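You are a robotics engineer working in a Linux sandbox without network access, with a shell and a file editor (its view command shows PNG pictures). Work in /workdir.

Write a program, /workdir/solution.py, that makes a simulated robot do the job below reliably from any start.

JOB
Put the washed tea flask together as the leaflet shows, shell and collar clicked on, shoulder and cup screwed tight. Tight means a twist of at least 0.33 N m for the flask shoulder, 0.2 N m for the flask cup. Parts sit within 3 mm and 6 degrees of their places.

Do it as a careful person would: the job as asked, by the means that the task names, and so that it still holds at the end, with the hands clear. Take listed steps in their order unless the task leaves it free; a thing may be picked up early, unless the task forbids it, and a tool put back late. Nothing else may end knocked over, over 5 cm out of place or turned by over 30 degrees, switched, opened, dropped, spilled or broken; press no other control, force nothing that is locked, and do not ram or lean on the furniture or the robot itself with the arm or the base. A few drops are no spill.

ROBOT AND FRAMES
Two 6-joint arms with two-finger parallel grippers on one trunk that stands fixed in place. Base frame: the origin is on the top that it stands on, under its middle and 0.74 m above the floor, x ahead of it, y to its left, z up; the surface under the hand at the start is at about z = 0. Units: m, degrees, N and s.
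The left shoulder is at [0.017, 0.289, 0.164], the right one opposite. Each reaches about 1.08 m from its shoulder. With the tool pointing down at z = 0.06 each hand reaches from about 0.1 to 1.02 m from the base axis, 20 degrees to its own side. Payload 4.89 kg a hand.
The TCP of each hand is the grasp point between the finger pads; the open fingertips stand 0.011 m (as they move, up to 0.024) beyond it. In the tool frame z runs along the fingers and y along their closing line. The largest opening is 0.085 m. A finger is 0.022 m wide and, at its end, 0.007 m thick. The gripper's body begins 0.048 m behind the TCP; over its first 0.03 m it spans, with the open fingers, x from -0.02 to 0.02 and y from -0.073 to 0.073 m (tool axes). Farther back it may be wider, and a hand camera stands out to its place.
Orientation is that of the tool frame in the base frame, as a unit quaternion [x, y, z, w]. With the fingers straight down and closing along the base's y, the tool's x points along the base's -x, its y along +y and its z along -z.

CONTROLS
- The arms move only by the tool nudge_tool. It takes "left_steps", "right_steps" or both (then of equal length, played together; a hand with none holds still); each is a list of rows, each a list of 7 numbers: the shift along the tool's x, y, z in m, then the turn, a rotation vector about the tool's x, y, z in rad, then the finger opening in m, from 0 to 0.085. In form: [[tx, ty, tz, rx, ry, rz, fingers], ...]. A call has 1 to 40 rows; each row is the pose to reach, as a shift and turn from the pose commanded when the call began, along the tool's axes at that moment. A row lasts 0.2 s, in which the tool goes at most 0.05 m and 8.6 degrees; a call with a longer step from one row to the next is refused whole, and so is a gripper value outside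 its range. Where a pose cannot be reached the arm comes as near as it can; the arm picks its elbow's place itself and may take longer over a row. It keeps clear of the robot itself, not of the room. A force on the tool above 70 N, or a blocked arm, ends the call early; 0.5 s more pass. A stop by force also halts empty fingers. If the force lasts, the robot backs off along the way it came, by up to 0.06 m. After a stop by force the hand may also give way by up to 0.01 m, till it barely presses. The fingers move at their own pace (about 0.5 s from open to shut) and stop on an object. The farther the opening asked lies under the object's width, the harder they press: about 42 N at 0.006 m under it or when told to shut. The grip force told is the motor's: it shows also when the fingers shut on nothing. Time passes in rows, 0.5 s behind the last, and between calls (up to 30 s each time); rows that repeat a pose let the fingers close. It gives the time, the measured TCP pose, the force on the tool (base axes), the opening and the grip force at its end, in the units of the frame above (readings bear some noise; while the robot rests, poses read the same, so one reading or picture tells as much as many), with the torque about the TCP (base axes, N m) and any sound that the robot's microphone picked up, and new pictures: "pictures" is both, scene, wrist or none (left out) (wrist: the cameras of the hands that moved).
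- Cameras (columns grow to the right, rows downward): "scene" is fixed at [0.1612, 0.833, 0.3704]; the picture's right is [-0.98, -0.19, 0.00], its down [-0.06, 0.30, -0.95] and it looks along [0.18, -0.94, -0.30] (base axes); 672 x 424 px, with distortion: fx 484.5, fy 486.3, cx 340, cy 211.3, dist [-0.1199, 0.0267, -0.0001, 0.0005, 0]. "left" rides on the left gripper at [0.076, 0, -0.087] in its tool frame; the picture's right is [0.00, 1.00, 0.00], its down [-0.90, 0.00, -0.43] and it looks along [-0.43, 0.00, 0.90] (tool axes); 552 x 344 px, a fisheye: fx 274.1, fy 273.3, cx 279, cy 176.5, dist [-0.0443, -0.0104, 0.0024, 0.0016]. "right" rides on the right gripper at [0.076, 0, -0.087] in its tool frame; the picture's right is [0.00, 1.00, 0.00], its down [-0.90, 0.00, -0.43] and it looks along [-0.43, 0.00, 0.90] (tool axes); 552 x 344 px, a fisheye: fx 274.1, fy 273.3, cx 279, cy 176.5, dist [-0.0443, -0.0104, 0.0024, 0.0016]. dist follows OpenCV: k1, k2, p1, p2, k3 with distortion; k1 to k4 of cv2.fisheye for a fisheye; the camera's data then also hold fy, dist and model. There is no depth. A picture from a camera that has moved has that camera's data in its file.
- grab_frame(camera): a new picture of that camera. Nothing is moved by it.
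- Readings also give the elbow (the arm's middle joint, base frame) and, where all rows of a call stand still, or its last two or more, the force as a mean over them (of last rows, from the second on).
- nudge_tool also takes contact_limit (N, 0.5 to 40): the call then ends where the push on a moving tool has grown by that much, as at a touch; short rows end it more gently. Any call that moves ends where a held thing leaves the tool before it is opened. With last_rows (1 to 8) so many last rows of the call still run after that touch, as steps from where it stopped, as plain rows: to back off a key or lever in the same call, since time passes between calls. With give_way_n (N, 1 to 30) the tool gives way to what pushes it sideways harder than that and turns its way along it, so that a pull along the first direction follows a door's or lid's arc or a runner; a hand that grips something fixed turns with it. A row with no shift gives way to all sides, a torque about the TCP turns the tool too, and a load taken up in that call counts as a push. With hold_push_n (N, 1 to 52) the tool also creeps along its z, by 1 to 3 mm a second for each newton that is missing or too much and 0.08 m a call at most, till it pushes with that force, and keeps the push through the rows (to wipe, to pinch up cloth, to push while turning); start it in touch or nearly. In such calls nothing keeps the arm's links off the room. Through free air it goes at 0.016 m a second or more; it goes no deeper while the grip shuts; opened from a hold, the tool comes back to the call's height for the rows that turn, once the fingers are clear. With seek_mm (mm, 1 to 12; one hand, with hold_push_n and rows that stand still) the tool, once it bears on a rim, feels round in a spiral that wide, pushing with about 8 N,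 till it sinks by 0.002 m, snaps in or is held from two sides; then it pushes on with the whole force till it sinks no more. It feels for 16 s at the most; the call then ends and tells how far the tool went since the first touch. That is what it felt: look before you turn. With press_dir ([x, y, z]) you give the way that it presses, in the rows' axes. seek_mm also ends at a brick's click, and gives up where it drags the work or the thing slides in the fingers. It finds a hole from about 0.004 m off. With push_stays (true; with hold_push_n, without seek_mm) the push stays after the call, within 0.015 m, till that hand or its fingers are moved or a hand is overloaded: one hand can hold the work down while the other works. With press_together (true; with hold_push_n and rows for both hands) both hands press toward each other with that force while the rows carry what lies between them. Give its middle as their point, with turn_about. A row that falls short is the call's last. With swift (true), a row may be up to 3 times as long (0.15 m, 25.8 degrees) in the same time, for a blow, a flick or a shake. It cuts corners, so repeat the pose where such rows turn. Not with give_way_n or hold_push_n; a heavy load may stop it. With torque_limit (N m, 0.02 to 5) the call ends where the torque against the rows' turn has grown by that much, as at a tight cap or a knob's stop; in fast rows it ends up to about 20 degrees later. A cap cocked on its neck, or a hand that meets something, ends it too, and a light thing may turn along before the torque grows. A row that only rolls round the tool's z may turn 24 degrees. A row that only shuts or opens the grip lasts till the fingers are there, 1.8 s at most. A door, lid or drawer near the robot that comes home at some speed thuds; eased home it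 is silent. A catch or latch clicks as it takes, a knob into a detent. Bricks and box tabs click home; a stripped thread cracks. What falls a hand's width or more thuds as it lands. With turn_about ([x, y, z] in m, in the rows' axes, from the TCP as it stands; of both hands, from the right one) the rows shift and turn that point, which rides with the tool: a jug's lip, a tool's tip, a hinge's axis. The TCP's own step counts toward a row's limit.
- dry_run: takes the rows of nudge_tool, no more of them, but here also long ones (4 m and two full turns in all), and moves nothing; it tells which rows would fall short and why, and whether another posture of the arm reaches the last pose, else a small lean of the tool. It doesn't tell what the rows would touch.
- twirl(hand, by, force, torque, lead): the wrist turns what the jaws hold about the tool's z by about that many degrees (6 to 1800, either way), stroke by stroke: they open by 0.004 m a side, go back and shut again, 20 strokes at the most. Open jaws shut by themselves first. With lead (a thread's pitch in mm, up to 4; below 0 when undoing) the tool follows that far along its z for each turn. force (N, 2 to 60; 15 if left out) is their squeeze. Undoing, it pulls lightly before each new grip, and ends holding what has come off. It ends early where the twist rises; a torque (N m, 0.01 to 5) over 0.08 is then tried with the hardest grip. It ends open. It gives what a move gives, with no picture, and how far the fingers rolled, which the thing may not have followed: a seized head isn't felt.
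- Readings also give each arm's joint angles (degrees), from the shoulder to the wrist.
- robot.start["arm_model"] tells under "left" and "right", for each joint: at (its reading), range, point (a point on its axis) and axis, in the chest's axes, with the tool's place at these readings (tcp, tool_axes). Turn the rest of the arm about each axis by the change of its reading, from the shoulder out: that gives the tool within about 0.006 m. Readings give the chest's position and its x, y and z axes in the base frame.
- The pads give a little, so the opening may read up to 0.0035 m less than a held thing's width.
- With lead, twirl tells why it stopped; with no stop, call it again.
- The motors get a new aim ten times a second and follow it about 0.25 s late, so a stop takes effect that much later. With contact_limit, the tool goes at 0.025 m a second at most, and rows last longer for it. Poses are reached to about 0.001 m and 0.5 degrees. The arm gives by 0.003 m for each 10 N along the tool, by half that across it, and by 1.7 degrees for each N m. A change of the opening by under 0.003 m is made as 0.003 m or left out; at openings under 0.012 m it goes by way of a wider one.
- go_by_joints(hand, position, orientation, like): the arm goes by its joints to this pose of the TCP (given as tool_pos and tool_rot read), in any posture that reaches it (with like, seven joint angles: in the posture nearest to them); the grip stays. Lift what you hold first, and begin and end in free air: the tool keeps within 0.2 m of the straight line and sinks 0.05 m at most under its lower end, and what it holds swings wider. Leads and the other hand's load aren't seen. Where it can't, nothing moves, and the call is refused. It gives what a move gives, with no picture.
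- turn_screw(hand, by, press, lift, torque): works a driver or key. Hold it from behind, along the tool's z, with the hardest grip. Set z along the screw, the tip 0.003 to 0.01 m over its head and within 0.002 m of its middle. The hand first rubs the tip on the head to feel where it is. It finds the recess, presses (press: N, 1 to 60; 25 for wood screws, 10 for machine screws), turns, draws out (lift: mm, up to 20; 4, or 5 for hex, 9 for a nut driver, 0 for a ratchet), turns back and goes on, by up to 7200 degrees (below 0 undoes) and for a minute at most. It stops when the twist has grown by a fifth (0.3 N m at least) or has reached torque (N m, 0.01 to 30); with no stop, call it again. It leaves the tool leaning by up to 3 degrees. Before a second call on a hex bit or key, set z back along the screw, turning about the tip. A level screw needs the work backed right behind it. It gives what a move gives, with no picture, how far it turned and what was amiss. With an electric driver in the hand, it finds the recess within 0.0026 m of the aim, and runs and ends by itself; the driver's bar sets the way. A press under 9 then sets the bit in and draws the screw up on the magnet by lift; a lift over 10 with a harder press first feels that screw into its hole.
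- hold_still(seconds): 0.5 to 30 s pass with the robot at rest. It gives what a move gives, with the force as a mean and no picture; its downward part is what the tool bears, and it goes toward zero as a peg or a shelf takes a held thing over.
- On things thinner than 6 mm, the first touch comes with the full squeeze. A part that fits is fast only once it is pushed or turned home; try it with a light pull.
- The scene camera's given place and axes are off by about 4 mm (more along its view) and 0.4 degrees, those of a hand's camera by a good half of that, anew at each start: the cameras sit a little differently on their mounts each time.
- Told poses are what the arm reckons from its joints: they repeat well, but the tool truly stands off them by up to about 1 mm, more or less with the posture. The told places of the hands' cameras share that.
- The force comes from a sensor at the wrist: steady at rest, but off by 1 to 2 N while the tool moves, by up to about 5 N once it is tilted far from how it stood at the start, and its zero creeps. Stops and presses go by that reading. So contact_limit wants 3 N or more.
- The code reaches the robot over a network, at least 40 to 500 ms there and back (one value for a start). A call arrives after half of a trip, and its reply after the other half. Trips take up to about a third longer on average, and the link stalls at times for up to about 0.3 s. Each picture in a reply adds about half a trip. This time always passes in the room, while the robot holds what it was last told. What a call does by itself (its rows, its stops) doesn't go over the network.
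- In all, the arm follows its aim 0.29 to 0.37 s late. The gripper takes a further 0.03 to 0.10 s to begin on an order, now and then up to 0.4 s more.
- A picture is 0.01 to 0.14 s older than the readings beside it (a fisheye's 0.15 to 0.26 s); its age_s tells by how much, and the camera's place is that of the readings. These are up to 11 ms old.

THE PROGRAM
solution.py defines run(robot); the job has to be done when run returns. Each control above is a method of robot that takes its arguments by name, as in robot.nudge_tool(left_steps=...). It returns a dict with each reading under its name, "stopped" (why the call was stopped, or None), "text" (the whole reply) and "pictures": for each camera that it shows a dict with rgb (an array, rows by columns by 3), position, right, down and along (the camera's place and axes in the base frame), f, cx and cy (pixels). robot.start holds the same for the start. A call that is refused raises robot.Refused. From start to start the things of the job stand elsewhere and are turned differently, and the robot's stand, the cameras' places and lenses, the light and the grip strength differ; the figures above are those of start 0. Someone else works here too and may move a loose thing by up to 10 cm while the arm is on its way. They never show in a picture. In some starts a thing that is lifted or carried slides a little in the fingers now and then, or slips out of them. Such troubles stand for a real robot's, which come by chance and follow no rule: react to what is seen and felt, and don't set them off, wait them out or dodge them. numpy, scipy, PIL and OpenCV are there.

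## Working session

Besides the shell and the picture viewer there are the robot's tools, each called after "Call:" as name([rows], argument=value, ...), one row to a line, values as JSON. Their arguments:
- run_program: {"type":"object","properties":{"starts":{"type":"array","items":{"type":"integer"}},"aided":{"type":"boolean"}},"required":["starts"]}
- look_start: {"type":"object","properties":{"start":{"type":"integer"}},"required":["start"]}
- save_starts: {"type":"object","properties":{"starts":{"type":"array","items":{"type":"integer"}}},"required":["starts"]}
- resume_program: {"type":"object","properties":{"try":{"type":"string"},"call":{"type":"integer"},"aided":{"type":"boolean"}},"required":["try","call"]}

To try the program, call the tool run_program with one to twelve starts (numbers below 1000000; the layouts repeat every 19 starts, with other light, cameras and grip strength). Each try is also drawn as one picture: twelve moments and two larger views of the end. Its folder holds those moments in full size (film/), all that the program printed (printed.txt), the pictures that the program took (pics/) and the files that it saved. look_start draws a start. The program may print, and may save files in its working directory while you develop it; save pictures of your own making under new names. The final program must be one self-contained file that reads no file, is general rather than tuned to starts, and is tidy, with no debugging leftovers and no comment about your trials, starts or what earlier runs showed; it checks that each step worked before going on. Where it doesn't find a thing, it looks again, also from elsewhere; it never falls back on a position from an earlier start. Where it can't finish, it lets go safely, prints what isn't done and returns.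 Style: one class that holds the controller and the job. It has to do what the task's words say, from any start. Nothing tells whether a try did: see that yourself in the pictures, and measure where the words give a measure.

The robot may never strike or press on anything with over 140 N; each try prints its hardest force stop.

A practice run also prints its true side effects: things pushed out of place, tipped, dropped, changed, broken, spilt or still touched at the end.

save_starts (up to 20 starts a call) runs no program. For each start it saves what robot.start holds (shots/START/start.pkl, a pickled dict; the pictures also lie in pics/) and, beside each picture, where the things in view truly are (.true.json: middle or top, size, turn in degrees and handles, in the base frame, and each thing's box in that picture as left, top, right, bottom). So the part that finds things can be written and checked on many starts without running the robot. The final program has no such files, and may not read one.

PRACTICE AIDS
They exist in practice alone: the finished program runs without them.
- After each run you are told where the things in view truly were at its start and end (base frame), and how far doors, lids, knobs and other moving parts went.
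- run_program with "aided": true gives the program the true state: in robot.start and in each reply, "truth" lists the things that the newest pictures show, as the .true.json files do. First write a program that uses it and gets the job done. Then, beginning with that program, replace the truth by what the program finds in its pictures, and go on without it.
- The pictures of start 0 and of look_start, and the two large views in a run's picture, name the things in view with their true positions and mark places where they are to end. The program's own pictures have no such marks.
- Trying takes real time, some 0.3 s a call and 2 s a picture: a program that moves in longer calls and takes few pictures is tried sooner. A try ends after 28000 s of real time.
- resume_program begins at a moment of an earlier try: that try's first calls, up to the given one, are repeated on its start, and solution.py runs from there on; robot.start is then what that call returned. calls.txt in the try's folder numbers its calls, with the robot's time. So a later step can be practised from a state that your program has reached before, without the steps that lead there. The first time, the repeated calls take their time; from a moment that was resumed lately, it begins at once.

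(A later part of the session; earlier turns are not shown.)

View /workdir/view/sc0.png

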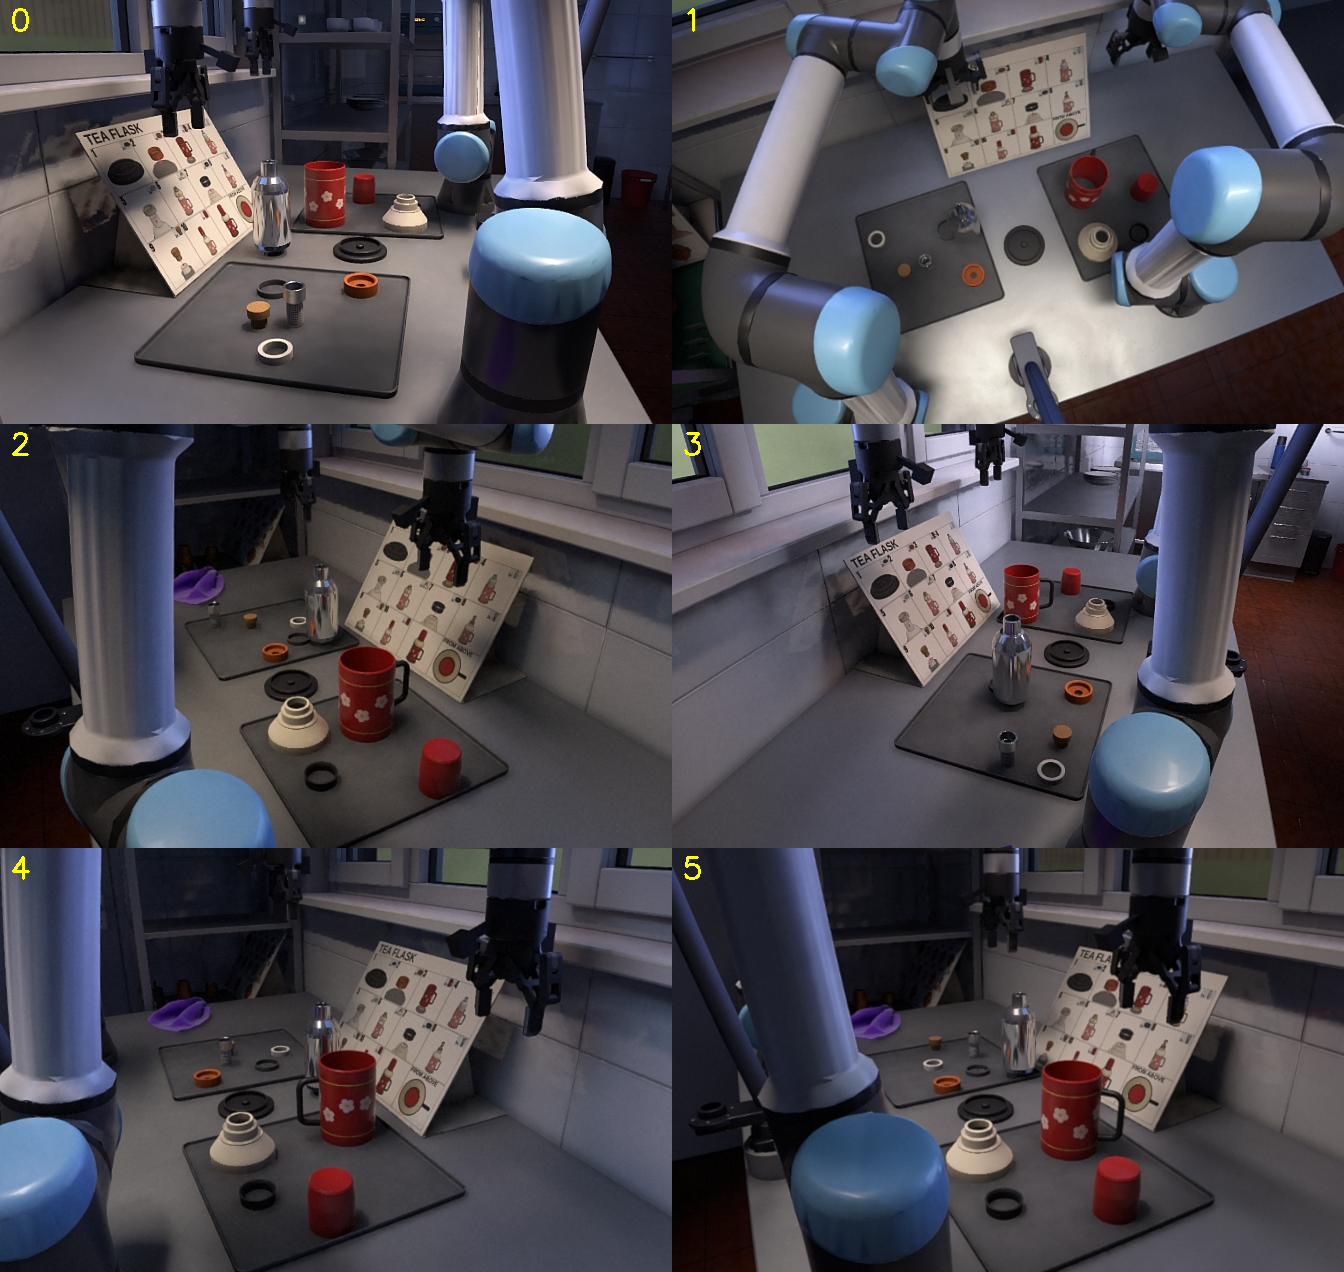

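View /workdir/view/sc1.png

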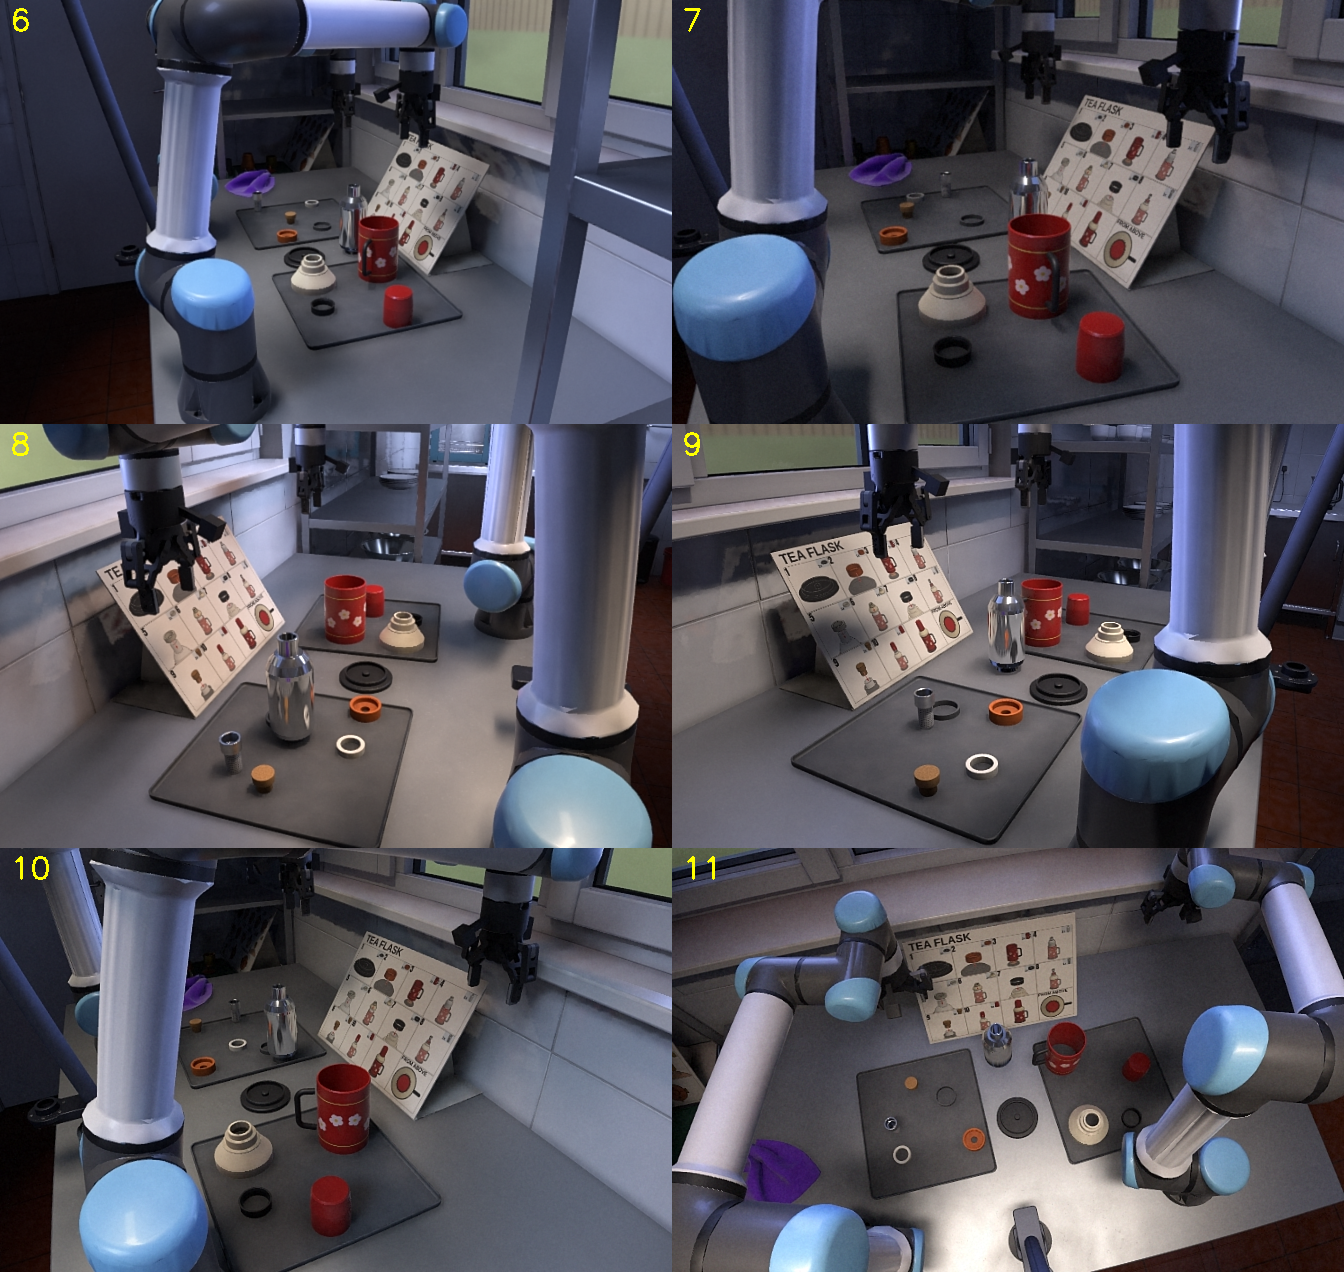

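View /workdir/view/sc2.png

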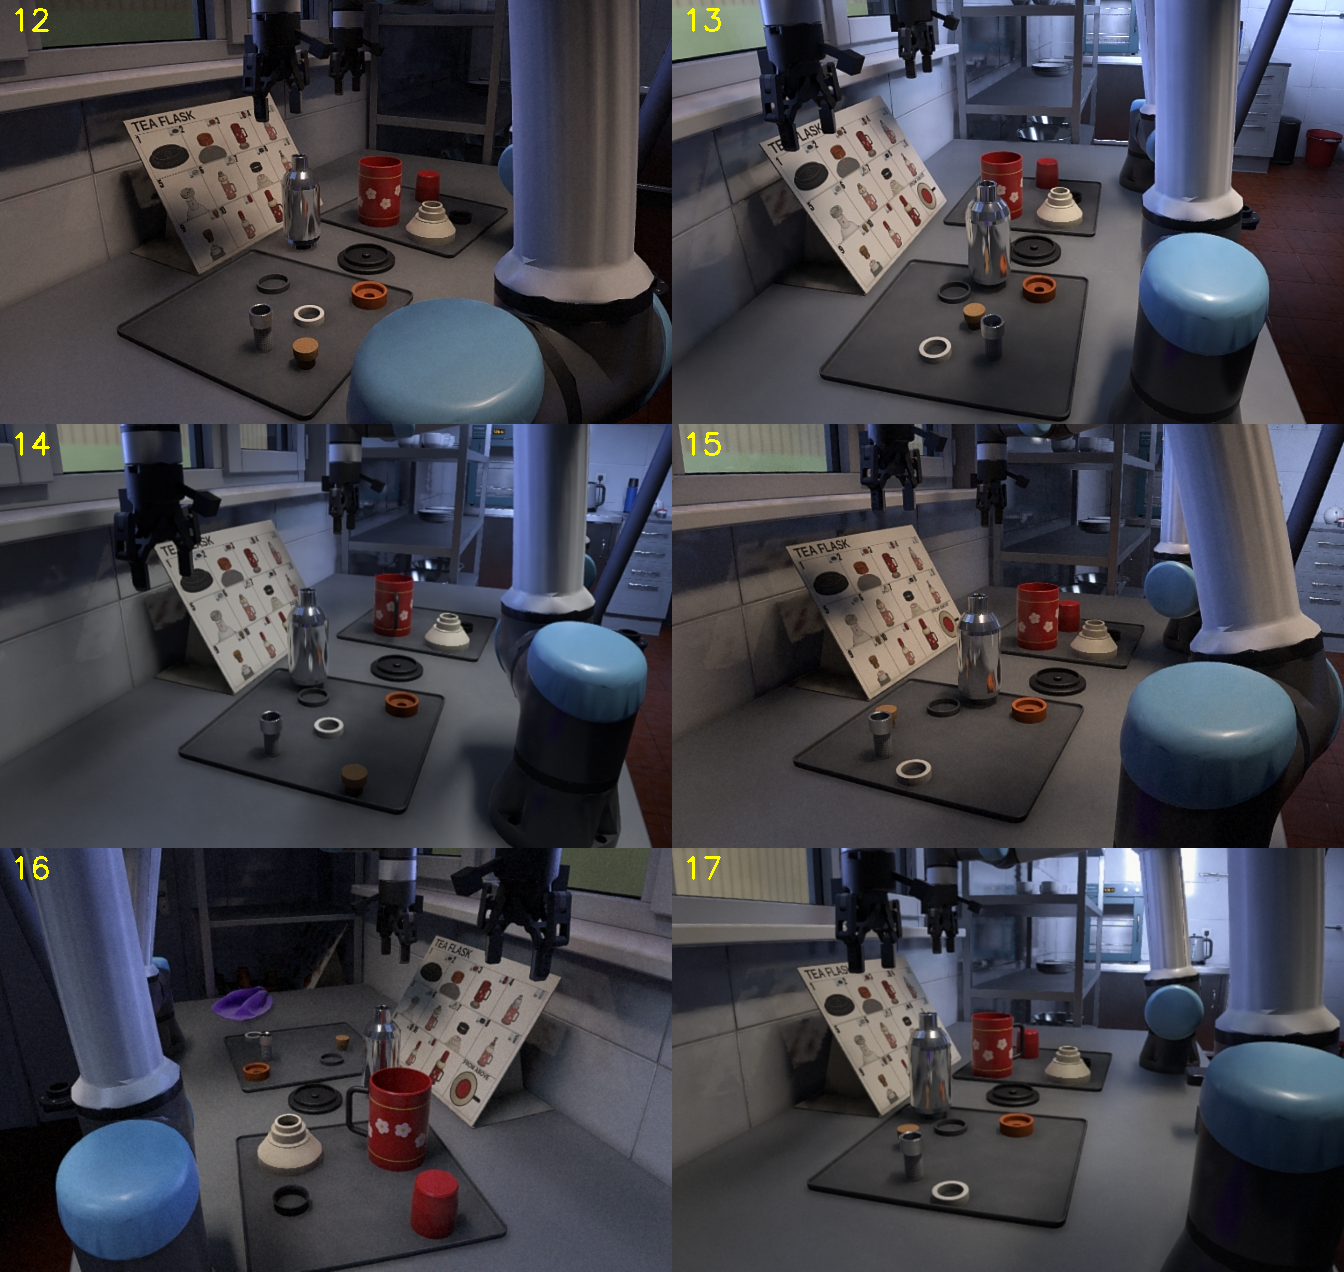

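```bash
cd /workdir; cat > dev/lib.py <<'E'
import numpy as np, cv2, pickle, json, time
from scipy.spatial.transform import Rotation as Rot, Slerp

def down(yaw=0.0, pitch=0.0):
    """yaw about base z; pitch>0 leans the fingers toward the camera's viewing side"""
    R = np.array([[-1.,0,0],[0,1,0],[0,0,-1]])
    return Rot.from_euler('z',yaw,degrees=True).as_matrix() @ Rot.from_euler('y',-pitch,degrees=True).as_matrix() @ R

class Dev:
    def __init__(s, robot):
        s.r=robot; s.last=robot.start; s.n=0
        s.cmd={}; s.grip={}; s.truth={}
        for h in ('left','right'):
            s.cmd[h]=s.pose(h); s.grip[h]=0.085
            if s.last[h+'_grip_force']>5: s.grip[h]=0.0
        s.note(robot.start)
    def note(s,rep):
        s.last=rep
        for t in rep.get('truth',[]) or []:
            s.truth[t['name'].split()[-1]]=t
        return rep
    def T(s,n): return np.array(s.truth[n]['centre'])
    def pose(s,h):
        return np.array(s.last[h+'_tool_pos'],float), Rot.from_quat(s.last[h+'_tool_rot']).as_matrix()
    def rows(s,h,p,R,g,step=0.04,turn=7.5):
        p0,R0=s.cmd[h]
        d=R0.T@(np.array(p)-p0); w=Rot.from_matrix(R0.T@R).as_rotvec()
        n=max(1,int(np.ceil(max(np.linalg.norm(d)/step,np.degrees(np.linalg.norm(w))/turn))))
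        return [list(d*(i+1)/n)+list(w*(i+1)/n)+[g] for i in range(n)]
    def move(s,h,p=None,R=None,g=None,step=0.04,turn=7.5,hold=0,quiet=False,**kw):
        p=s.cmd[h][0] if p is None else np.array(p,float)
        R=s.cmd[h][1] if R is None else R
        g=s.grip[h] if g is None else g
        rows=s.rows(h,p,R,g,step,turn)
        if len(rows)+hold>40:
            p0,R0=s.cmd[h]
            Rm=R0@Rot.from_rotvec(Rot.from_matrix(R0.T@R).as_rotvec()/2).as_matrix()
            rep=s.move(h,(p0+p)/2,Rm,g,step,turn,quiet=quiet,**kw)
            if rep['stopped']: return rep
            return s.move(h,p,R,g,step,turn,hold,quiet=quiet,**kw)
        rows+= [rows[-1]]*hold
        rep=s.note(s.r.nudge_tool(**{h+'_steps':rows},**kw))
        s.grip[h]=g
        s.cmd[h]=(p,R)
        if rep['stopped'] or 'hold_push_n' in kw or 'give_way_n' in kw: s.cmd[h]=s.pose(h)
        if not quiet: s.show(h,p)
        return rep
    def show(s,h,p=None):
        rep=s.last
        extra=[l for l in rep['text'].split('\n') if not l.startswith(('left_','right_','chest','time_s','pictures'))]
        print(f"t={rep['time_s']} {h} aim={None if p is None else np.round(p,4)} at={rep[h+'_tool_pos']} q={rep[h+'_tool_rot']} F={rep[h+'_ft_force']} M={rep[h+'_torque']} w={rep[h+'_grip_width']} gf={rep[h+'_grip_force']} J={rep[h+'_joint angles']}",'|',extra)
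    def shot(s,cam,tag=''):
        rep=s.note(s.r.grab_frame(camera=cam))
        pic=rep['pictures'][cam]
        s.n+=1
        d=dict(pic); d['truth']=rep.get('truth'); d['cam']=cam
        for h in ('left','right'):
            d[h+'_pos']=rep.get(h+'_tool_pos'); d[h+'_rot']=rep.get(h+'_tool_rot'); d[h+'_w']=rep.get(h+'_grip_width')
        pickle.dump(d,open(f'shot_{s.n:03d}_{tag}.pkl','wb'))
        return pic
    def cam_at(s,h,target,dist,R):
        """TCP position that puts the camera dist from target, looking at it"""
        c=np.array([0.076,0,-0.087]); a=np.array([-0.431,0,0.902])
        return np.array(target)-R@(c+a*dist)
E
cat > dev/ex1.py <<'E'
def run(robot):
    d=Dev(robot)
    print(robot.start.get('truth'))
    L=d.T('leaflet')
    d.move('left',d.cmd['left'][0]+[0,0,0.1])
    R=down(0,28)
    up=np.array([0.5,0,0.866])
    for k,(a,b,dist) in enumerate([(0,0.02,0.33),(0.13,0.09,0.2),(0.0,0.09,0.2),(-0.13,0.09,0.2),(-0.13,0.02,0.2),(0,0.02,0.2),(0.13,0.02,0.2)]):
        tgt=L+np.array([0,a,0])+up*b
        p=d.cam_at('left',tgt,dist,R)
        d.move('left',p,R,hold=1)
        d.shot('left',f'leaf{k}')
    print(d.last['text'])
E
cat dev/lib.py dev/ex1.py > solution.py
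```

```text
(no output)
```

Call:
run_program(starts=[10], aided=true)

```text
start 10: the program ran to its end; ended at 16 s after 15 calls; force stops 0; side effects: none; picture: runs/003_start10/film.png
truly, at the start (base frame, m): flask foot middle [0.318, 0.003, 0.01], turned -79.0 degrees; liner pad middle [0.224, 0.175, 0.014], turned 175.0 degrees; flask liner middle [0.415, 0.144, 0.097], turned -125.0 degrees; neck seal middle [0.329, 0.246, 0.01], turned -52.0 degrees; tea strainer middle [0.369, 0.399, 0.035], turned -132.0 degrees; flask cork middle [0.253, 0.391, 0.02], turned 98.0 degrees; flask shell middle [0.385, -0.183, 0.072], turned 156.0 degrees; flask shoulder middle [0.221, -0.159, 0.039], turned -91.0 degrees; pouring collar middle [0.203, -0.274, 0.012], turned -91.0 degrees; flask cup middle [0.296, -0.354, 0.039], turned -179.0 degrees; tea flask leaflet middle [0.641, 0.003, 0.133], turned -88.0 degrees; grey draining tray middle [0.35, 0.265, 0.007], turned -90.0 degrees; grey draining tray middle [0.304, -0.246, 0.006], turned -91.0 degrees
truly, at the end (base frame, m): flask foot middle [0.318, 0.003, 0.01], turned -79.0 degrees; liner pad middle [0.224, 0.175, 0.014], turned 175.0 degrees; flask liner middle [0.415, 0.144, 0.097], turned -125.0 degrees; neck seal middle [0.329, 0.246, 0.01], turned -52.0 degrees; tea strainer middle [0.369, 0.399, 0.035], turned -132.0 degrees; flask cork middle [0.253, 0.391, 0.02], turned 98.0 degrees; flask shell middle [0.385, -0.183, 0.072], turned 156.0 degrees; flask shoulder middle [0.221, -0.159, 0.039], turned -91.0 degrees; pouring collar middle [0.203, -0.274, 0.012], turned -91.0 degrees; flask cup middle [0.296, -0.354, 0.039], turned -179.0 degrees; tea flask leaflet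 middle [0.641, 0.003, 0.133], turned -88.0 degrees; grey draining tray middle [0.35, 0.265, 0.007], turned -90.0 degrees; grey draining tray middle [0.304, -0.246, 0.006], turned -91.0 degrees
 'tilt': 0, 'foot_top_z': [0.0, 0.265]}, {'name': 'grey draining tray', 'centre': [0.35, 0.265, 0.007], 'size': [0.32, 0.34, 0.014], 'yaw': -90.0, 'tilt': 0, 'foot_top_z': [0.0, 0.014]}, {'name': 'grey draining tray', 'centre': [0.304, -0.246, 0.006], 'size': [0.32, 0.34, 0.011], 'yaw': -91.0, 'tilt': 0, 'foot_top_z': [0.0, 0.011]}]
t=1.3 left aim=[0.5085 0.2368 0.4378] at=[0.5082, 0.2366, 0.4377] q=[0.0, 1.0, 0.0, 0.001] F=[0.2, -0.8, -1.3] M=[0.08, 0.02, 0.01] w=0.0851 gf=0.2 J=[6.2, -2.2, 0.0, 78.8, 76.7, 90.0, 6.1] | ["left joints allow a turn about the tool's z of: [180.0, -160.0]"]
t=3.6 left aim=[0.4936 0.003  0.3052] at=[0.4935, 0.0034, 0.3058] q=[-0.001, 0.97, -0.001, 0.242] F=[-0.6, -2.6, 0.8] M=[0.33, -0.03, 0.19] w=0.0851 gf=0.0 J=[37.7, 5.2, 0.0, 100.6, 128.6, 106.7, 34.4] | ["left joints allow a turn about the tool's z of: [210.0, -140.0]"]
t=5.8 left aim=[0.6331 0.133  0.2886] at=[0.6332, 0.1336, 0.2882] q=[-0.001, 0.97, -0.001, 0.242] F=[-0.7, -2.7, 0.9] M=[0.35, -0.04, 0.18] w=0.0851 gf=0.1 J=[17.6, 8.7, 0.0, 100.2, 135.9, 98.0, 15.7] | ["left joints allow a turn about the tool's z of: [190.0, -160.0]"]
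t=7.8 left aim=[0.6331 0.003  0.2886] at=[0.6332, 0.0027, 0.2888] q=[-0.001, 0.97, -0.001, 0.242] F=[0.0, -2.1, 0.2] M=[0.3, 0.02, 0.17] w=0.0851 gf=0.1 J=[29.7, 18.9, 0.0, 86.7, 130.4, 103.4, 26.9] | ["left joints allow a turn about the tool's z of: [200.0, -140.0]"]
t=9.8 left aim=[ 0.6331 -0.127   0.2886] at=[0.6324, -0.1274, 0.2888] q=[-0.001, 0.97, -0.001, 0.242] F=[0.0, -2.3, 0.9] M=[0.29, 0.07, 0.17] w=0.0851 gf=0.1 J=[39.2, 31.5, 0.0, 67.6, 121.5, 107.2, 35.9] | ["left joints allow a turn about the tool's z of: [210.0, -140.0]"]
t=11.4 left aim=[ 0.5981 -0.127   0.228 ] at=[0.5977, -0.1273, 0.228] q=[0.0, 0.97, -0.002, 0.243] F=[-0.6, -2.7, -0.1] M=[0.37, -0.08, 0.22] w=0.0851 gf=0.0 J=[41.0, 30.4, 0.0, 78.5, 130.8, 107.9, 37.6] | ["left joints allow a turn about the tool's z of: [210.0, -130.0]"]
t=13.3 left aim=[0.5981 0.003  0.228 ] at=[0.5978, 0.0028, 0.2281] q=[0.0, 0.97, -0.002, 0.242] F=[-0.5, -2.8, 0.9] M=[0.39, -0.01, 0.21] w=0.0851 gf=0.1 J=[31.5, 18.3, 0.0, 96.9, 139.7, 104.1, 28.5] | ["left joints allow a turn about the tool's z of: [200.0, -140.0]"]
t=15.3 left aim=[0.5981 0.133  0.228 ] at=[0.5982, 0.1329, 0.2283] q=[0.0, 0.97, -0.002, 0.242] F=[-0.3, -2.4, 0.0] M=[0.31, -0.05, 0.19] w=0.0851 gf=0.0 J=[18.8, 8.2, 0.0, 110.4, 145.5, 98.6, 16.9] | ["left joints allow a turn about the tool's z of: [190.0, -150.0]"]
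taken
```

```bash
cd /workdir; ls -R runs/003_start10 | head -60; cat runs/003_start10/calls.txt | cut -c1-200; tail -15 runs/003_start10/printed.txt | cut -c1-200
cat > dev/cam.py <<'E'
import numpy as np, cv2, pickle, glob
def project(pic,P):
    P=np.asarray(P,float)
    d=P-pic['position']
    x=d@pic['right']; y=d@pic['down']; z=d@pic['along']
    k=pic['dist']
    if pic['model']=='fisheye':
        r=np.hypot(x,y); th=np.arctan2(r,z); t2=th*th
        s=th*(1+t2*(k[0]+t2*(k[1]+t2*(k[2]+t2*k[3]))))/np.maximum(r,1e-12)
        u,v=x*s,y*s
    else:
        a,b=x/z,y/z; r2=a*a+b*b
        s=1+r2*(k[0]+r2*(k[1]+r2*k[4]))
        u=a*s+2*k[2]*a*b+k[3]*(r2+2*a*a); v=b*s+k[2]*(r2+2*b*b)+2*k[3]*a*b
    return np.stack([pic['f']*u+pic['cx'],pic['fy']*v+pic['cy']],-1)
def load(pat):
    return [pickle.load(open(f,'rb')) for f in sorted(glob.glob(pat))]
def warp(pic,o,ax,ay,w,h,res):
    X,Y=np.meshgrid((np.arange(w)-w/2+.5)*res,(np.arange(h)-h/2+.5)*res)
    P=np.array(o)+X[...,None]*np.array(ax)+Y[...,None]*np.array(ay)
    uv=project(pic,P).astype(np.float32)
    return cv2.remap(pic['rgb'],uv[...,0],uv[...,1],cv2.INTER_CUBIC)
def save(name,ims,cols=2):
    ims=list(ims)
    while len(ims)%cols: ims.append(ims[0]*0)
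    cv2.imwrite(f'/workdir/view/{name}.png',np.vstack([np.hstack(ims[i:i+cols]) for i in range(0,len(ims),cols)])[:,:,::-1])
E
python3 - <<'E'
import sys; sys.path.insert(0,'dev')
from cam import *
P=load('runs/003_start10/shot*.pkl')
print(len(P))
save('a',[cv2.resize(p['rgb'][::-1,::-1],None,fx=2,fy=2,interpolation=cv2.INTER_CUBIC) for p in P[:1]],1)
E
```

```text
runs/003_start10:
calls.txt
film
film.png
pics
printed.txt
shot_001_leaf0.pkl
shot_002_leaf1.pkl
shot_003_leaf2.pkl
shot_004_leaf3.pkl
shot_005_leaf4.pkl
shot_006_leaf5.pkl
shot_007_leaf6.pkl
solution.py

runs/003_start10/film:
00_0s.png
01_0s.png
02_6s.png
03_6s.png
04_6s.png
05_6s.png
06_11s.png
07_11s.png
08_11s.png
09_11s.png
10_16s.png
11_16s.png

runs/003_start10/pics:
000_left.json
000_left.png
000_right.json
000_right.png
000_scene.json
000_scene.png
003_left.json
003_left.png
006_left.json
006_left.png
008_left.json
008_left.png
010_left.json
010_left.png
013_left.json
013_left.png
015_left.json
015_left.png
017_left.json
017_left.png
1 1.3 s nudge_tool
2 3.6 s nudge_tool
3 3.8 s grab_frame
4 5.8 s nudge_tool
5 6.0 s grab_frame
6 7.8 s nudge_tool
7 7.9 s grab_frame
8 9.8 s nudge_tool
9 9.9 s grab_frame
10 11.4 s nudge_tool
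11 11.5 s grab_frame
12 13.3 s nudge_tool
13 13.5 s grab_frame
14 15.3 s nudge_tool
15 15.5 s grab_frame
[{'name': 'flask foot', 'centre': [0.318, 0.003, 0.01], 'size': [0.108, 0.108, 0.019], 'yaw': -79.0, 'tilt': 0, 'foot_top_z': [0.0, 0.019]}, {'name': 'liner pad', 'centre': [0.224, 0.175, 0.014], 'siz
t=1.3 left aim=[0.5085 0.2368 0.4378] at=[0.5082, 0.2366, 0.4377] q=[0.0, 1.0, 0.0, 0.001] F=[0.2, -0.8, -1.3] M=[0.08, 0.02, 0.01] w=0.0851 gf=0.2 J=[6.2, -2.2, 0.0, 78.8, 76.7, 90.0, 6.1] | ["left j
t=3.6 left aim=[0.4936 0.003  0.3052] at=[0.4935, 0.0034, 0.3058] q=[-0.001, 0.97, -0.001, 0.242] F=[-0.6, -2.6, 0.8] M=[0.33, -0.03, 0.19] w=0.0851 gf=0.0 J=[37.7, 5.2, 0.0, 100.6, 128.6, 106.7, 34.4
t=5.8 left aim=[0.6331 0.133  0.2886] at=[0.6332, 0.1336, 0.2882] q=[-0.001, 0.97, -0.001, 0.242] F=[-0.7, -2.7, 0.9] M=[0.35, -0.04, 0.18] w=0.0851 gf=0.1 J=[17.6, 8.7, 0.0, 100.2, 135.9, 98.0, 15.7]
t=7.8 left aim=[0.6331 0.003  0.2886] at=[0.6332, 0.0027, 0.2888] q=[-0.001, 0.97, -0.001, 0.242] F=[0.0, -2.1, 0.2] M=[0.3, 0.02, 0.17] w=0.0851 gf=0.1 J=[29.7, 18.9, 0.0, 86.7, 130.4, 103.4, 26.9] |
t=9.8 left aim=[ 0.6331 -0.127   0.2886] at=[0.6324, -0.1274, 0.2888] q=[-0.001, 0.97, -0.001, 0.242] F=[0.0, -2.3, 0.9] M=[0.29, 0.07, 0.17] w=0.0851 gf=0.1 J=[39.2, 31.5, 0.0, 67.6, 121.5, 107.2, 35
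t=11.4 left aim=[ 0.5981 -0.127   0.228 ] at=[0.5977, -0.1273, 0.228] q=[0.0, 0.97, -0.002, 0.243] F=[-0.6, -2.7, -0.1] M=[0.37, -0.08, 0.22] w=0.0851 gf=0.0 J=[41.0, 30.4, 0.0, 78.5, 130.8, 107.9, 37
t=13.3 left aim=[0.5981 0.003  0.228 ] at=[0.5978, 0.0028, 0.2281] q=[0.0, 0.97, -0.002, 0.242] F=[-0.5, -2.8, 0.9] M=[0.39, -0.01, 0.21] w=0.0851 gf=0.1 J=[31.5, 18.3, 0.0, 96.9, 139.7, 104.1, 28.5] 
t=15.3 left aim=[0.5981 0.133  0.228 ] at=[0.5982, 0.1329, 0.2283] q=[0.0, 0.97, -0.002, 0.242] F=[-0.3, -2.4, 0.0] M=[0.31, -0.05, 0.19] w=0.0851 gf=0.0 J=[18.8, 8.2, 0.0, 110.4, 145.5, 98.6, 16.9] |
taken
7
```

View /workdir/view/a.png

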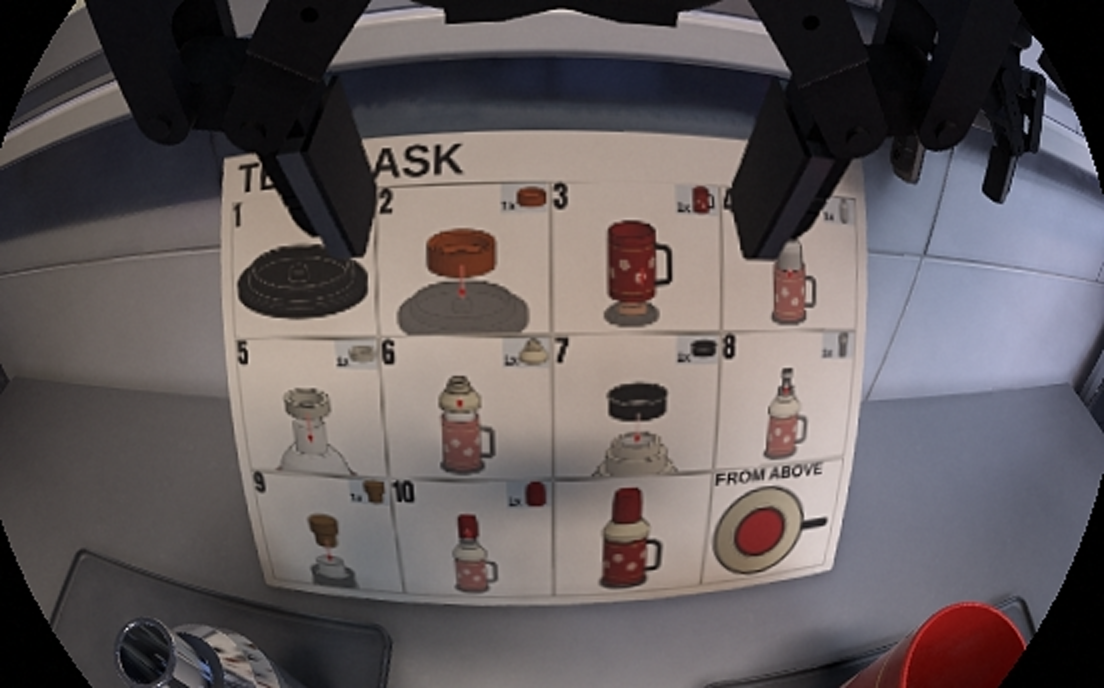

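```bash
cd /workdir; python3 - <<'E'
import sys; sys.path.insert(0,'dev')
from cam import *
P=load('runs/003_start10/shot*.pkl')
f=lambda p:cv2.resize(p['rgb'][::-1,::-1][70:,90:460],None,fx=2,fy=2,interpolation=cv2.INTER_CUBIC)
save('a',[f(P[i]) for i in (1,3,6,4)],2)
save('b',[f(P[i]) for i in (2,5)],2)
E
```

```text
(no output)
```

View /workdir/view/a.png

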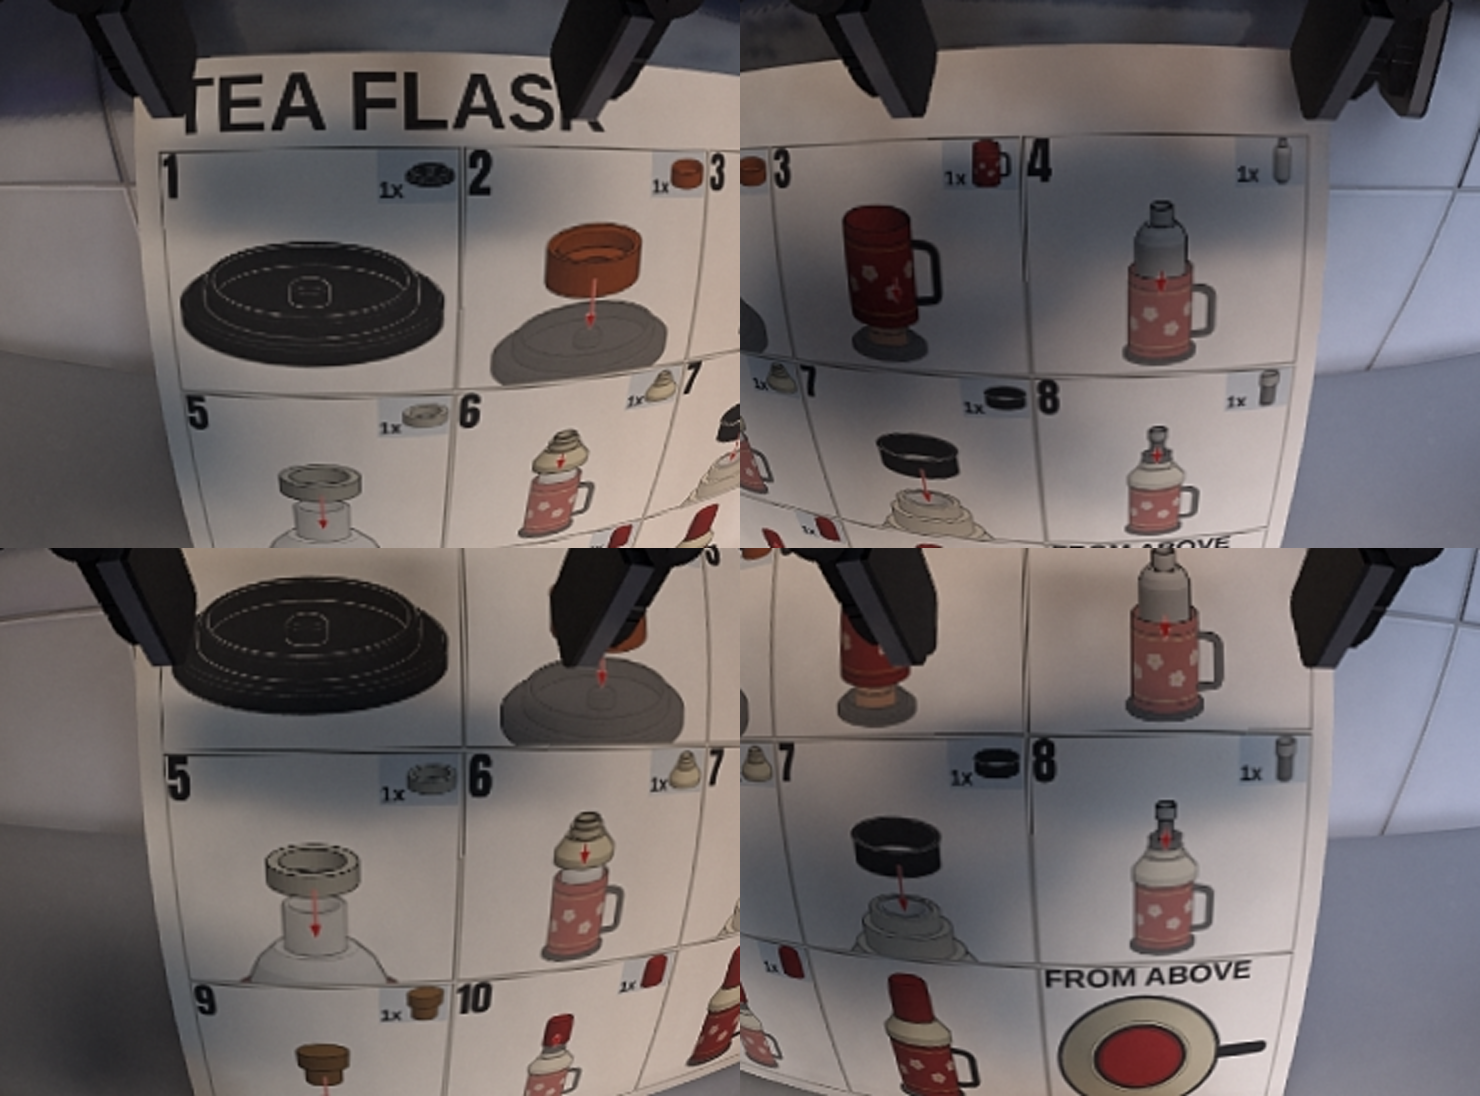

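View /workdir/view/b.png

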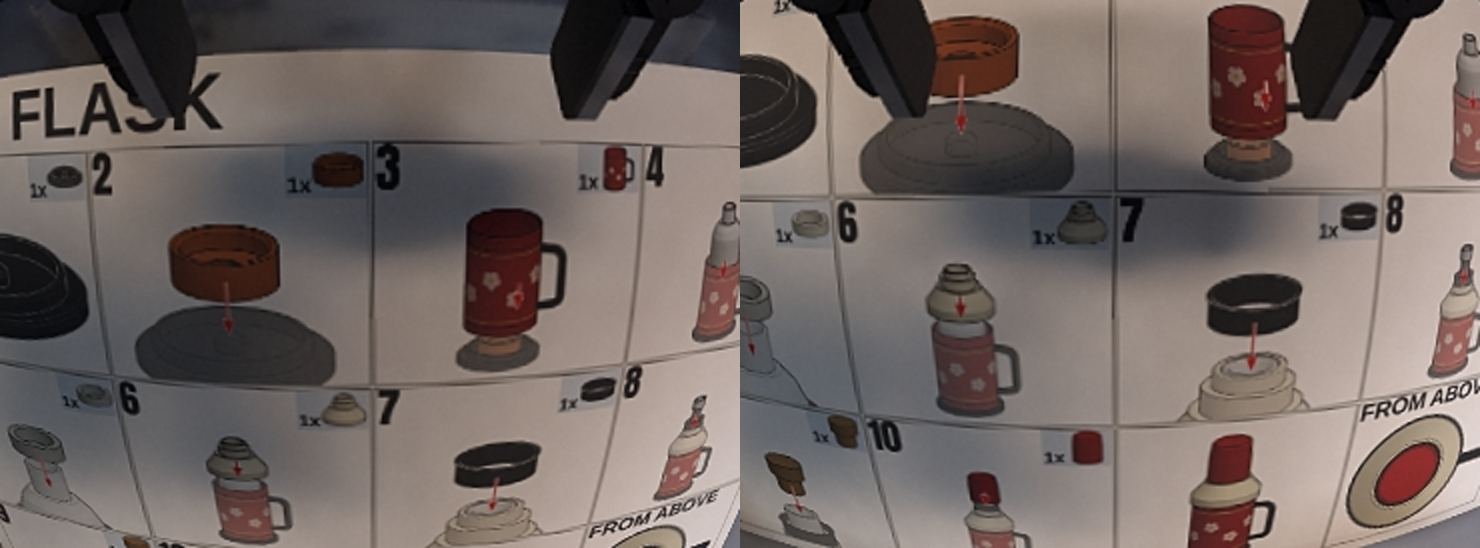

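```bash
cd /workdir; cat > dev/ex2.py <<'E'
def run(robot):
    d=Dev(robot)
    for h,names in (('left',['foot','pad','liner','seal','strainer','cork']),('right',['shell','shoulder','collar','cup'])):
        home=d.cmd[h][0].copy(); home[2]=0.35
        d.move(h,home,quiet=True)
        for n in names:
            t=d.truth[n]; top=np.array([t['centre'][0],t['centre'][1],t['foot_top_z'][1]])
            for k,(pitch,dist) in enumerate([(-25.5,0.16),(10,0.17)]):
                yaw=0
                R=down(yaw,pitch)
                p=d.cam_at(h,top,dist,R)
                d.move(h,[p[0],p[1],0.28],R,quiet=True)
                d.move(h,p,R,hold=2)
                d.shot(h,f'{n}{k}')
                d.move(h,[p[0],p[1],0.28],R,quiet=True)
        d.move(h,home,down(),quiet=True)
E
cat dev/lib.py dev/ex2.py > solution.py
```

```text
(no output)
```

Call:
run_program(starts=[10], aided=true)

```text
start 10: the program ran to its end; ended at 122 s after 84 calls; force stops 0; side effects: none; picture: runs/004_start10/film.png
truly, at the start (base frame, m): flask foot middle [0.318, 0.003, 0.01], turned -79.0 degrees; liner pad middle [0.224, 0.175, 0.014], turned 175.0 degrees; flask liner middle [0.415, 0.144, 0.097], turned -125.0 degrees; neck seal middle [0.329, 0.246, 0.01], turned -52.0 degrees; tea strainer middle [0.369, 0.399, 0.035], turned -132.0 degrees; flask cork middle [0.253, 0.391, 0.02], turned 98.0 degrees; flask shell middle [0.385, -0.183, 0.072], turned 156.0 degrees; flask shoulder middle [0.221, -0.159, 0.039], turned -91.0 degrees; pouring collar middle [0.203, -0.274, 0.012], turned -91.0 degrees; flask cup middle [0.296, -0.354, 0.039], turned -179.0 degrees; tea flask leaflet middle [0.641, 0.003, 0.133], turned -88.0 degrees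; grey draining tray middle [0.35, 0.265, 0.007], turned -90.0 degrees; grey draining tray middle [0.304, -0.246, 0.006], turned -91.0 degrees
truly, at the end (base frame, m): flask foot middle [0.411, -0.01, 0.01], turned -77.0 degrees; liner pad middle [0.224, 0.175, 0.014], turned 175.0 degrees; flask liner middle [0.415, 0.144, 0.097], turned -124.0 degrees; neck seal middle [0.329, 0.246, 0.01], turned -52.0 degrees; tea strainer middle [0.369, 0.399, 0.035], turned -132.0 degrees; flask cork middle [0.253, 0.391, 0.02], turned 98.0 degrees; flask shell middle [0.385, -0.183, 0.072], turned 156.0 degrees; flask shoulder middle [0.221, -0.159, 0.039], turned -91.0 degrees; pouring collar middle [0.203, -0.274, 0.012], turned -91.0 degrees; flask cup middle [0.296, -0.354, 0.039], turned -179.0 degrees; tea flask leaflet middle [0.641, 0.003, 0.133], turned -88.0 degrees
(row 2: the arm would meet the robot's body; short by 0.027 m and 0.0 degrees)", "left joints allow a turn about the tool's z of: [0.0, -50.0]"]
t=79.5 right aim=[ 0.416  -0.183   0.1877] at=[0.4157, -0.1828, 0.1875] q=[0.0, 0.975, 0.0, -0.222] F=[0.2, -0.2, 0.4] M=[-0.01, -0.01, 0.0] w=0.0851 gf=0.1 J=[12.3, 5.8, 0.0, 104.9, 85.7, 84.7, 11.1] | ["right joints allow a turn about the tool's z of: [160.0, -180.0]"]
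t=84.3 right aim=[ 0.3762 -0.183   0.2048] at=[0.3758, -0.1831, 0.2047] q=[-0.001, 0.996, 0.0, 0.088] F=[0.1, 0.1, 0.2] M=[-0.03, 0.03, -0.02] w=0.0851 gf=0.1 J=[19.1, -17.5, 0.0, 128.9, 120.9, 93.3, 18.8] | ["right joints allow a turn about the tool's z of: [150.0, -190.0]"]
t=89.4 right aim=[ 0.252  -0.159   0.1217] at=[0.2515, -0.1586, 0.1215] q=[-0.002, 0.975, 0.0, -0.222] F=[0.8, -0.1, 0.3] M=[0.02, 0.06, 0.01] w=0.0851 gf=0.1 J=[21.6, -7.2, 0.0, 128.8, 97.5, 80.8, 19.5] | ["right joints allow a turn about the tool's z of: [150.0, -190.0]"]
t=94.9 right aim=[ 0.2122 -0.159   0.1388] at=[0.2116, -0.1592, 0.139] q=[-0.001, 0.996, -0.001, 0.087] F=[0.3, 0.0, 0.1] M=[-0.02, 0.09, 0.01] w=0.0851 gf=0.0 J=[39.0, -28.2, 0.0, 144.6, 124.2, 96.3, 38.5] | ["right joints allow a turn about the tool's z of: [130.0, -210.0]"]
t=100.8 right aim=[ 0.234  -0.274   0.0687] at=[0.2336, -0.274, 0.0687] q=[0.0, 0.975, -0.001, -0.221] F=[0.7, -0.4, 0.6] M=[0.05, 0.04, -0.03] w=0.0851 gf=0.0 J=[2.5, -15.6, 0.0, 143.9, 102.9, 89.0, 2.3] | ["right joints allow a turn about the tool's z of: [170.0, -170.0]"]
t=106.3 right aim=[ 0.1942 -0.274   0.0858] at=[0.1935, -0.2733, 0.1657] q=[-0.001, 0.996, -0.001, 0.086] F=[0.3, -0.1, 0.1] M=[0.0, 0.08, -0.03] w=0.0851 gf=0.0 J=[7.3, -63.2, 0.0, 148.6, 95.2, 91.3, 7.1] | ["right hand out of reach, approached as far as the arm can: row 4 (row 4: the arm would meet the robot's body; short by 0.041 m and 0.0 degrees)", "right joints allow a turn about the tool's z of: [50.0, -50.0]"]
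t=112.0 right aim=[ 0.327  -0.354   0.1217] at=[0.3265, -0.3535, 0.2012] q=[0.0, 0.975, 0.0, -0.221] F=[0.8, -0.3, -0.1] M=[0.02, 0.09, 0.0] w=0.0851 gf=0.1 J=[-10.6, -15.6, 0.0, 122.1, 81.3, 94.6, -9.7] | ["right joints allow a turn about the tool's z of: [180.0, -160.0]"]
t=117.4 right aim=[ 0.2872 -0.354   0.1388] at=[0.2867, -0.3537, 0.2189] q=[0.0, 0.996, 0.001, 0.088] F=[-0.1, 0.3, -0.1] M=[-0.03, 0.02, -0.01] w=0.0851 gf=0.2 J=[-23.5, -54.7, 0.0, 140.1, 94.6, 85.9, -23.2] | ["right joints allow a turn about the tool's z of: [190.0, -150.0]"]
```

```bash
cd /workdir; cut -c1-110,190-500 runs/004_start10/printed.txt | head -12; python3 - <<'E'
import sys; sys.path.insert(0,'dev')
from cam import *
P=load('runs/004_start10/shot*.pkl')
for p in P: print([t['centre'] for t in p['truth'] if 'foot' in t['name']],end='')
f=lambda p:cv2.resize(p['rgb'][::-1,::-1][30:290,143:403],None,fx=1.4,fy=1.4,interpolation=cv2.INTER_CUBIC)
save('a',[f(p) for p in P[:12]],4)
save('b',[f(p) for p in P[12:]],4)
E
```

```text
t=5.6 left aim=[0.349  0.003  0.0677] at=[0.3489, 0.0032, 0.0679] q=[-0.002, 0.975, -0.001, -0.221] F=[0.3, 1.76.3, 30.6] | ["left joints allow a turn about the tool's z of: [200.0, -140.0]"]
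t=11.8 left aim=[0.3092 0.003  0.0848] at=[0.3086, 0.0032, 0.0852] q=[0.002, 0.996, 0.0, 0.086] F=[-0.5, -1.3,.2, 46.2] | ["left joints allow a turn about the tool's z of: [220.0, -120.0]"]
t=17.9 left aim=[0.255  0.175  0.0727] at=[0.2542, 0.1751, 0.0733] q=[0.001, 0.975, 0.0, -0.221] F=[1.2, 0.2, .9, 17.2] | ["left joints allow a turn about the tool's z of: [190.0, -150.0]"]
t=24.0 left aim=[0.2152 0.175  0.0898] at=[0.2147, 0.1758, 0.0903] q=[0.001, 0.996, -0.001, 0.086] F=[-0.1, -19, 95.6, 34.7] | ["left joints allow a turn about the tool's z of: [210.0, -140.0]"]
t=31.2 left aim=[0.446  0.144  0.2377] at=[0.4466, 0.1438, 0.2378] q=[0.001, 0.975, 0.001, -0.221] F=[0.7, 0.0.5, 14.0] | ["left joints allow a turn about the tool's z of: [190.0, -160.0]"]
t=35.6 left aim=[0.4062 0.144  0.2548] at=[0.4063, 0.1436, 0.2552] q=[0.002, 0.996, 0.0, 0.086] F=[0.0, -1.2, .9, 22.7] | ["left joints allow a turn about the tool's z of: [190.0, -150.0]"]
t=40.9 left aim=[0.36   0.246  0.0647] at=[0.3595, 0.2463, 0.0654] q=[0.0, 0.975, 0.0, -0.221] F=[0.3, -0.5, 05.0] | ["left joints allow a turn about the tool's z of: [180.0, -170.0]"]
t=47.0 left aim=[0.3202 0.246  0.0818] at=[0.3202, 0.2467, 0.0821] q=[0.0, 0.996, -0.002, 0.086] F=[0.7, -1.0,1.5, 9.5] | ["left joints allow a turn about the tool's z of: [180.0, -160.0]"]
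t=52.9 left aim=[0.4    0.399  0.1147] at=[0.4, 0.3989, 0.115] q=[0.0, 0.975, -0.001, -0.221] F=[0.9, -0.3, -0 -13.5] | ["left joints allow a turn about the tool's z of: [160.0, -180.0]"]
t=58.6 left aim=[0.3602 0.399  0.1318] at=[0.3603, 0.3989, 0.1314] q=[0.0, 0.996, 0.001, 0.087] F=[0.3, -1.6, 5.6, -26.1] | ["left joints allow a turn about the tool's z of: [140.0, -200.0]"]
t=64.3 left aim=[0.284  0.391  0.0837] at=[0.2844, 0.3909, 0.0834] q=[-0.001, 0.975, 0.0, -0.222] F=[0.6, 0.0, 98.0, -17.0] | ["left joints allow a turn about the tool's z of: [150.0, -190.0]"]
t=69.2 left aim=[0.2442 0.391  0.1008] at=[0.2443, 0.3913, 0.2353] q=[0.0, 0.996, -0.001, 0.086] F=[-0.5, -0.581.7, -55.4] | ["left hand out of reach, approached as far as the arm can: row 2 (row 2: the arm would meet the robot's body; short by 0.027 m and 0.0 degrees)", "left joints allow a turn about the tool's z of: [0.0, -50.0]"]
[[0.411, -0.01, 0.01]][[0.411, -0.01, 0.01]][[0.411, -0.01, 0.01]][[0.411, -0.01, 0.01]][[0.411, -0.01, 0.01]][[0.411, -0.01, 0.01]][[0.411, -0.01, 0.01]][[0.411, -0.01, 0.01]][[0.411, -0.01, 0.01]][[0.411, -0.01, 0.01]][[0.411, -0.01, 0.01]][[0.411, -0.01, 0.01]][[0.411, -0.01, 0.01]][[0.411, -0.01, 0.01]][[0.411, -0.01, 0.01]][[0.411, -0.01, 0.01]][[0.411, -0.01, 0.01]][[0.411, -0.01, 0.01]][[0.411, -0.01, 0.01]][[0.411, -0.01, 0.01]]
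```

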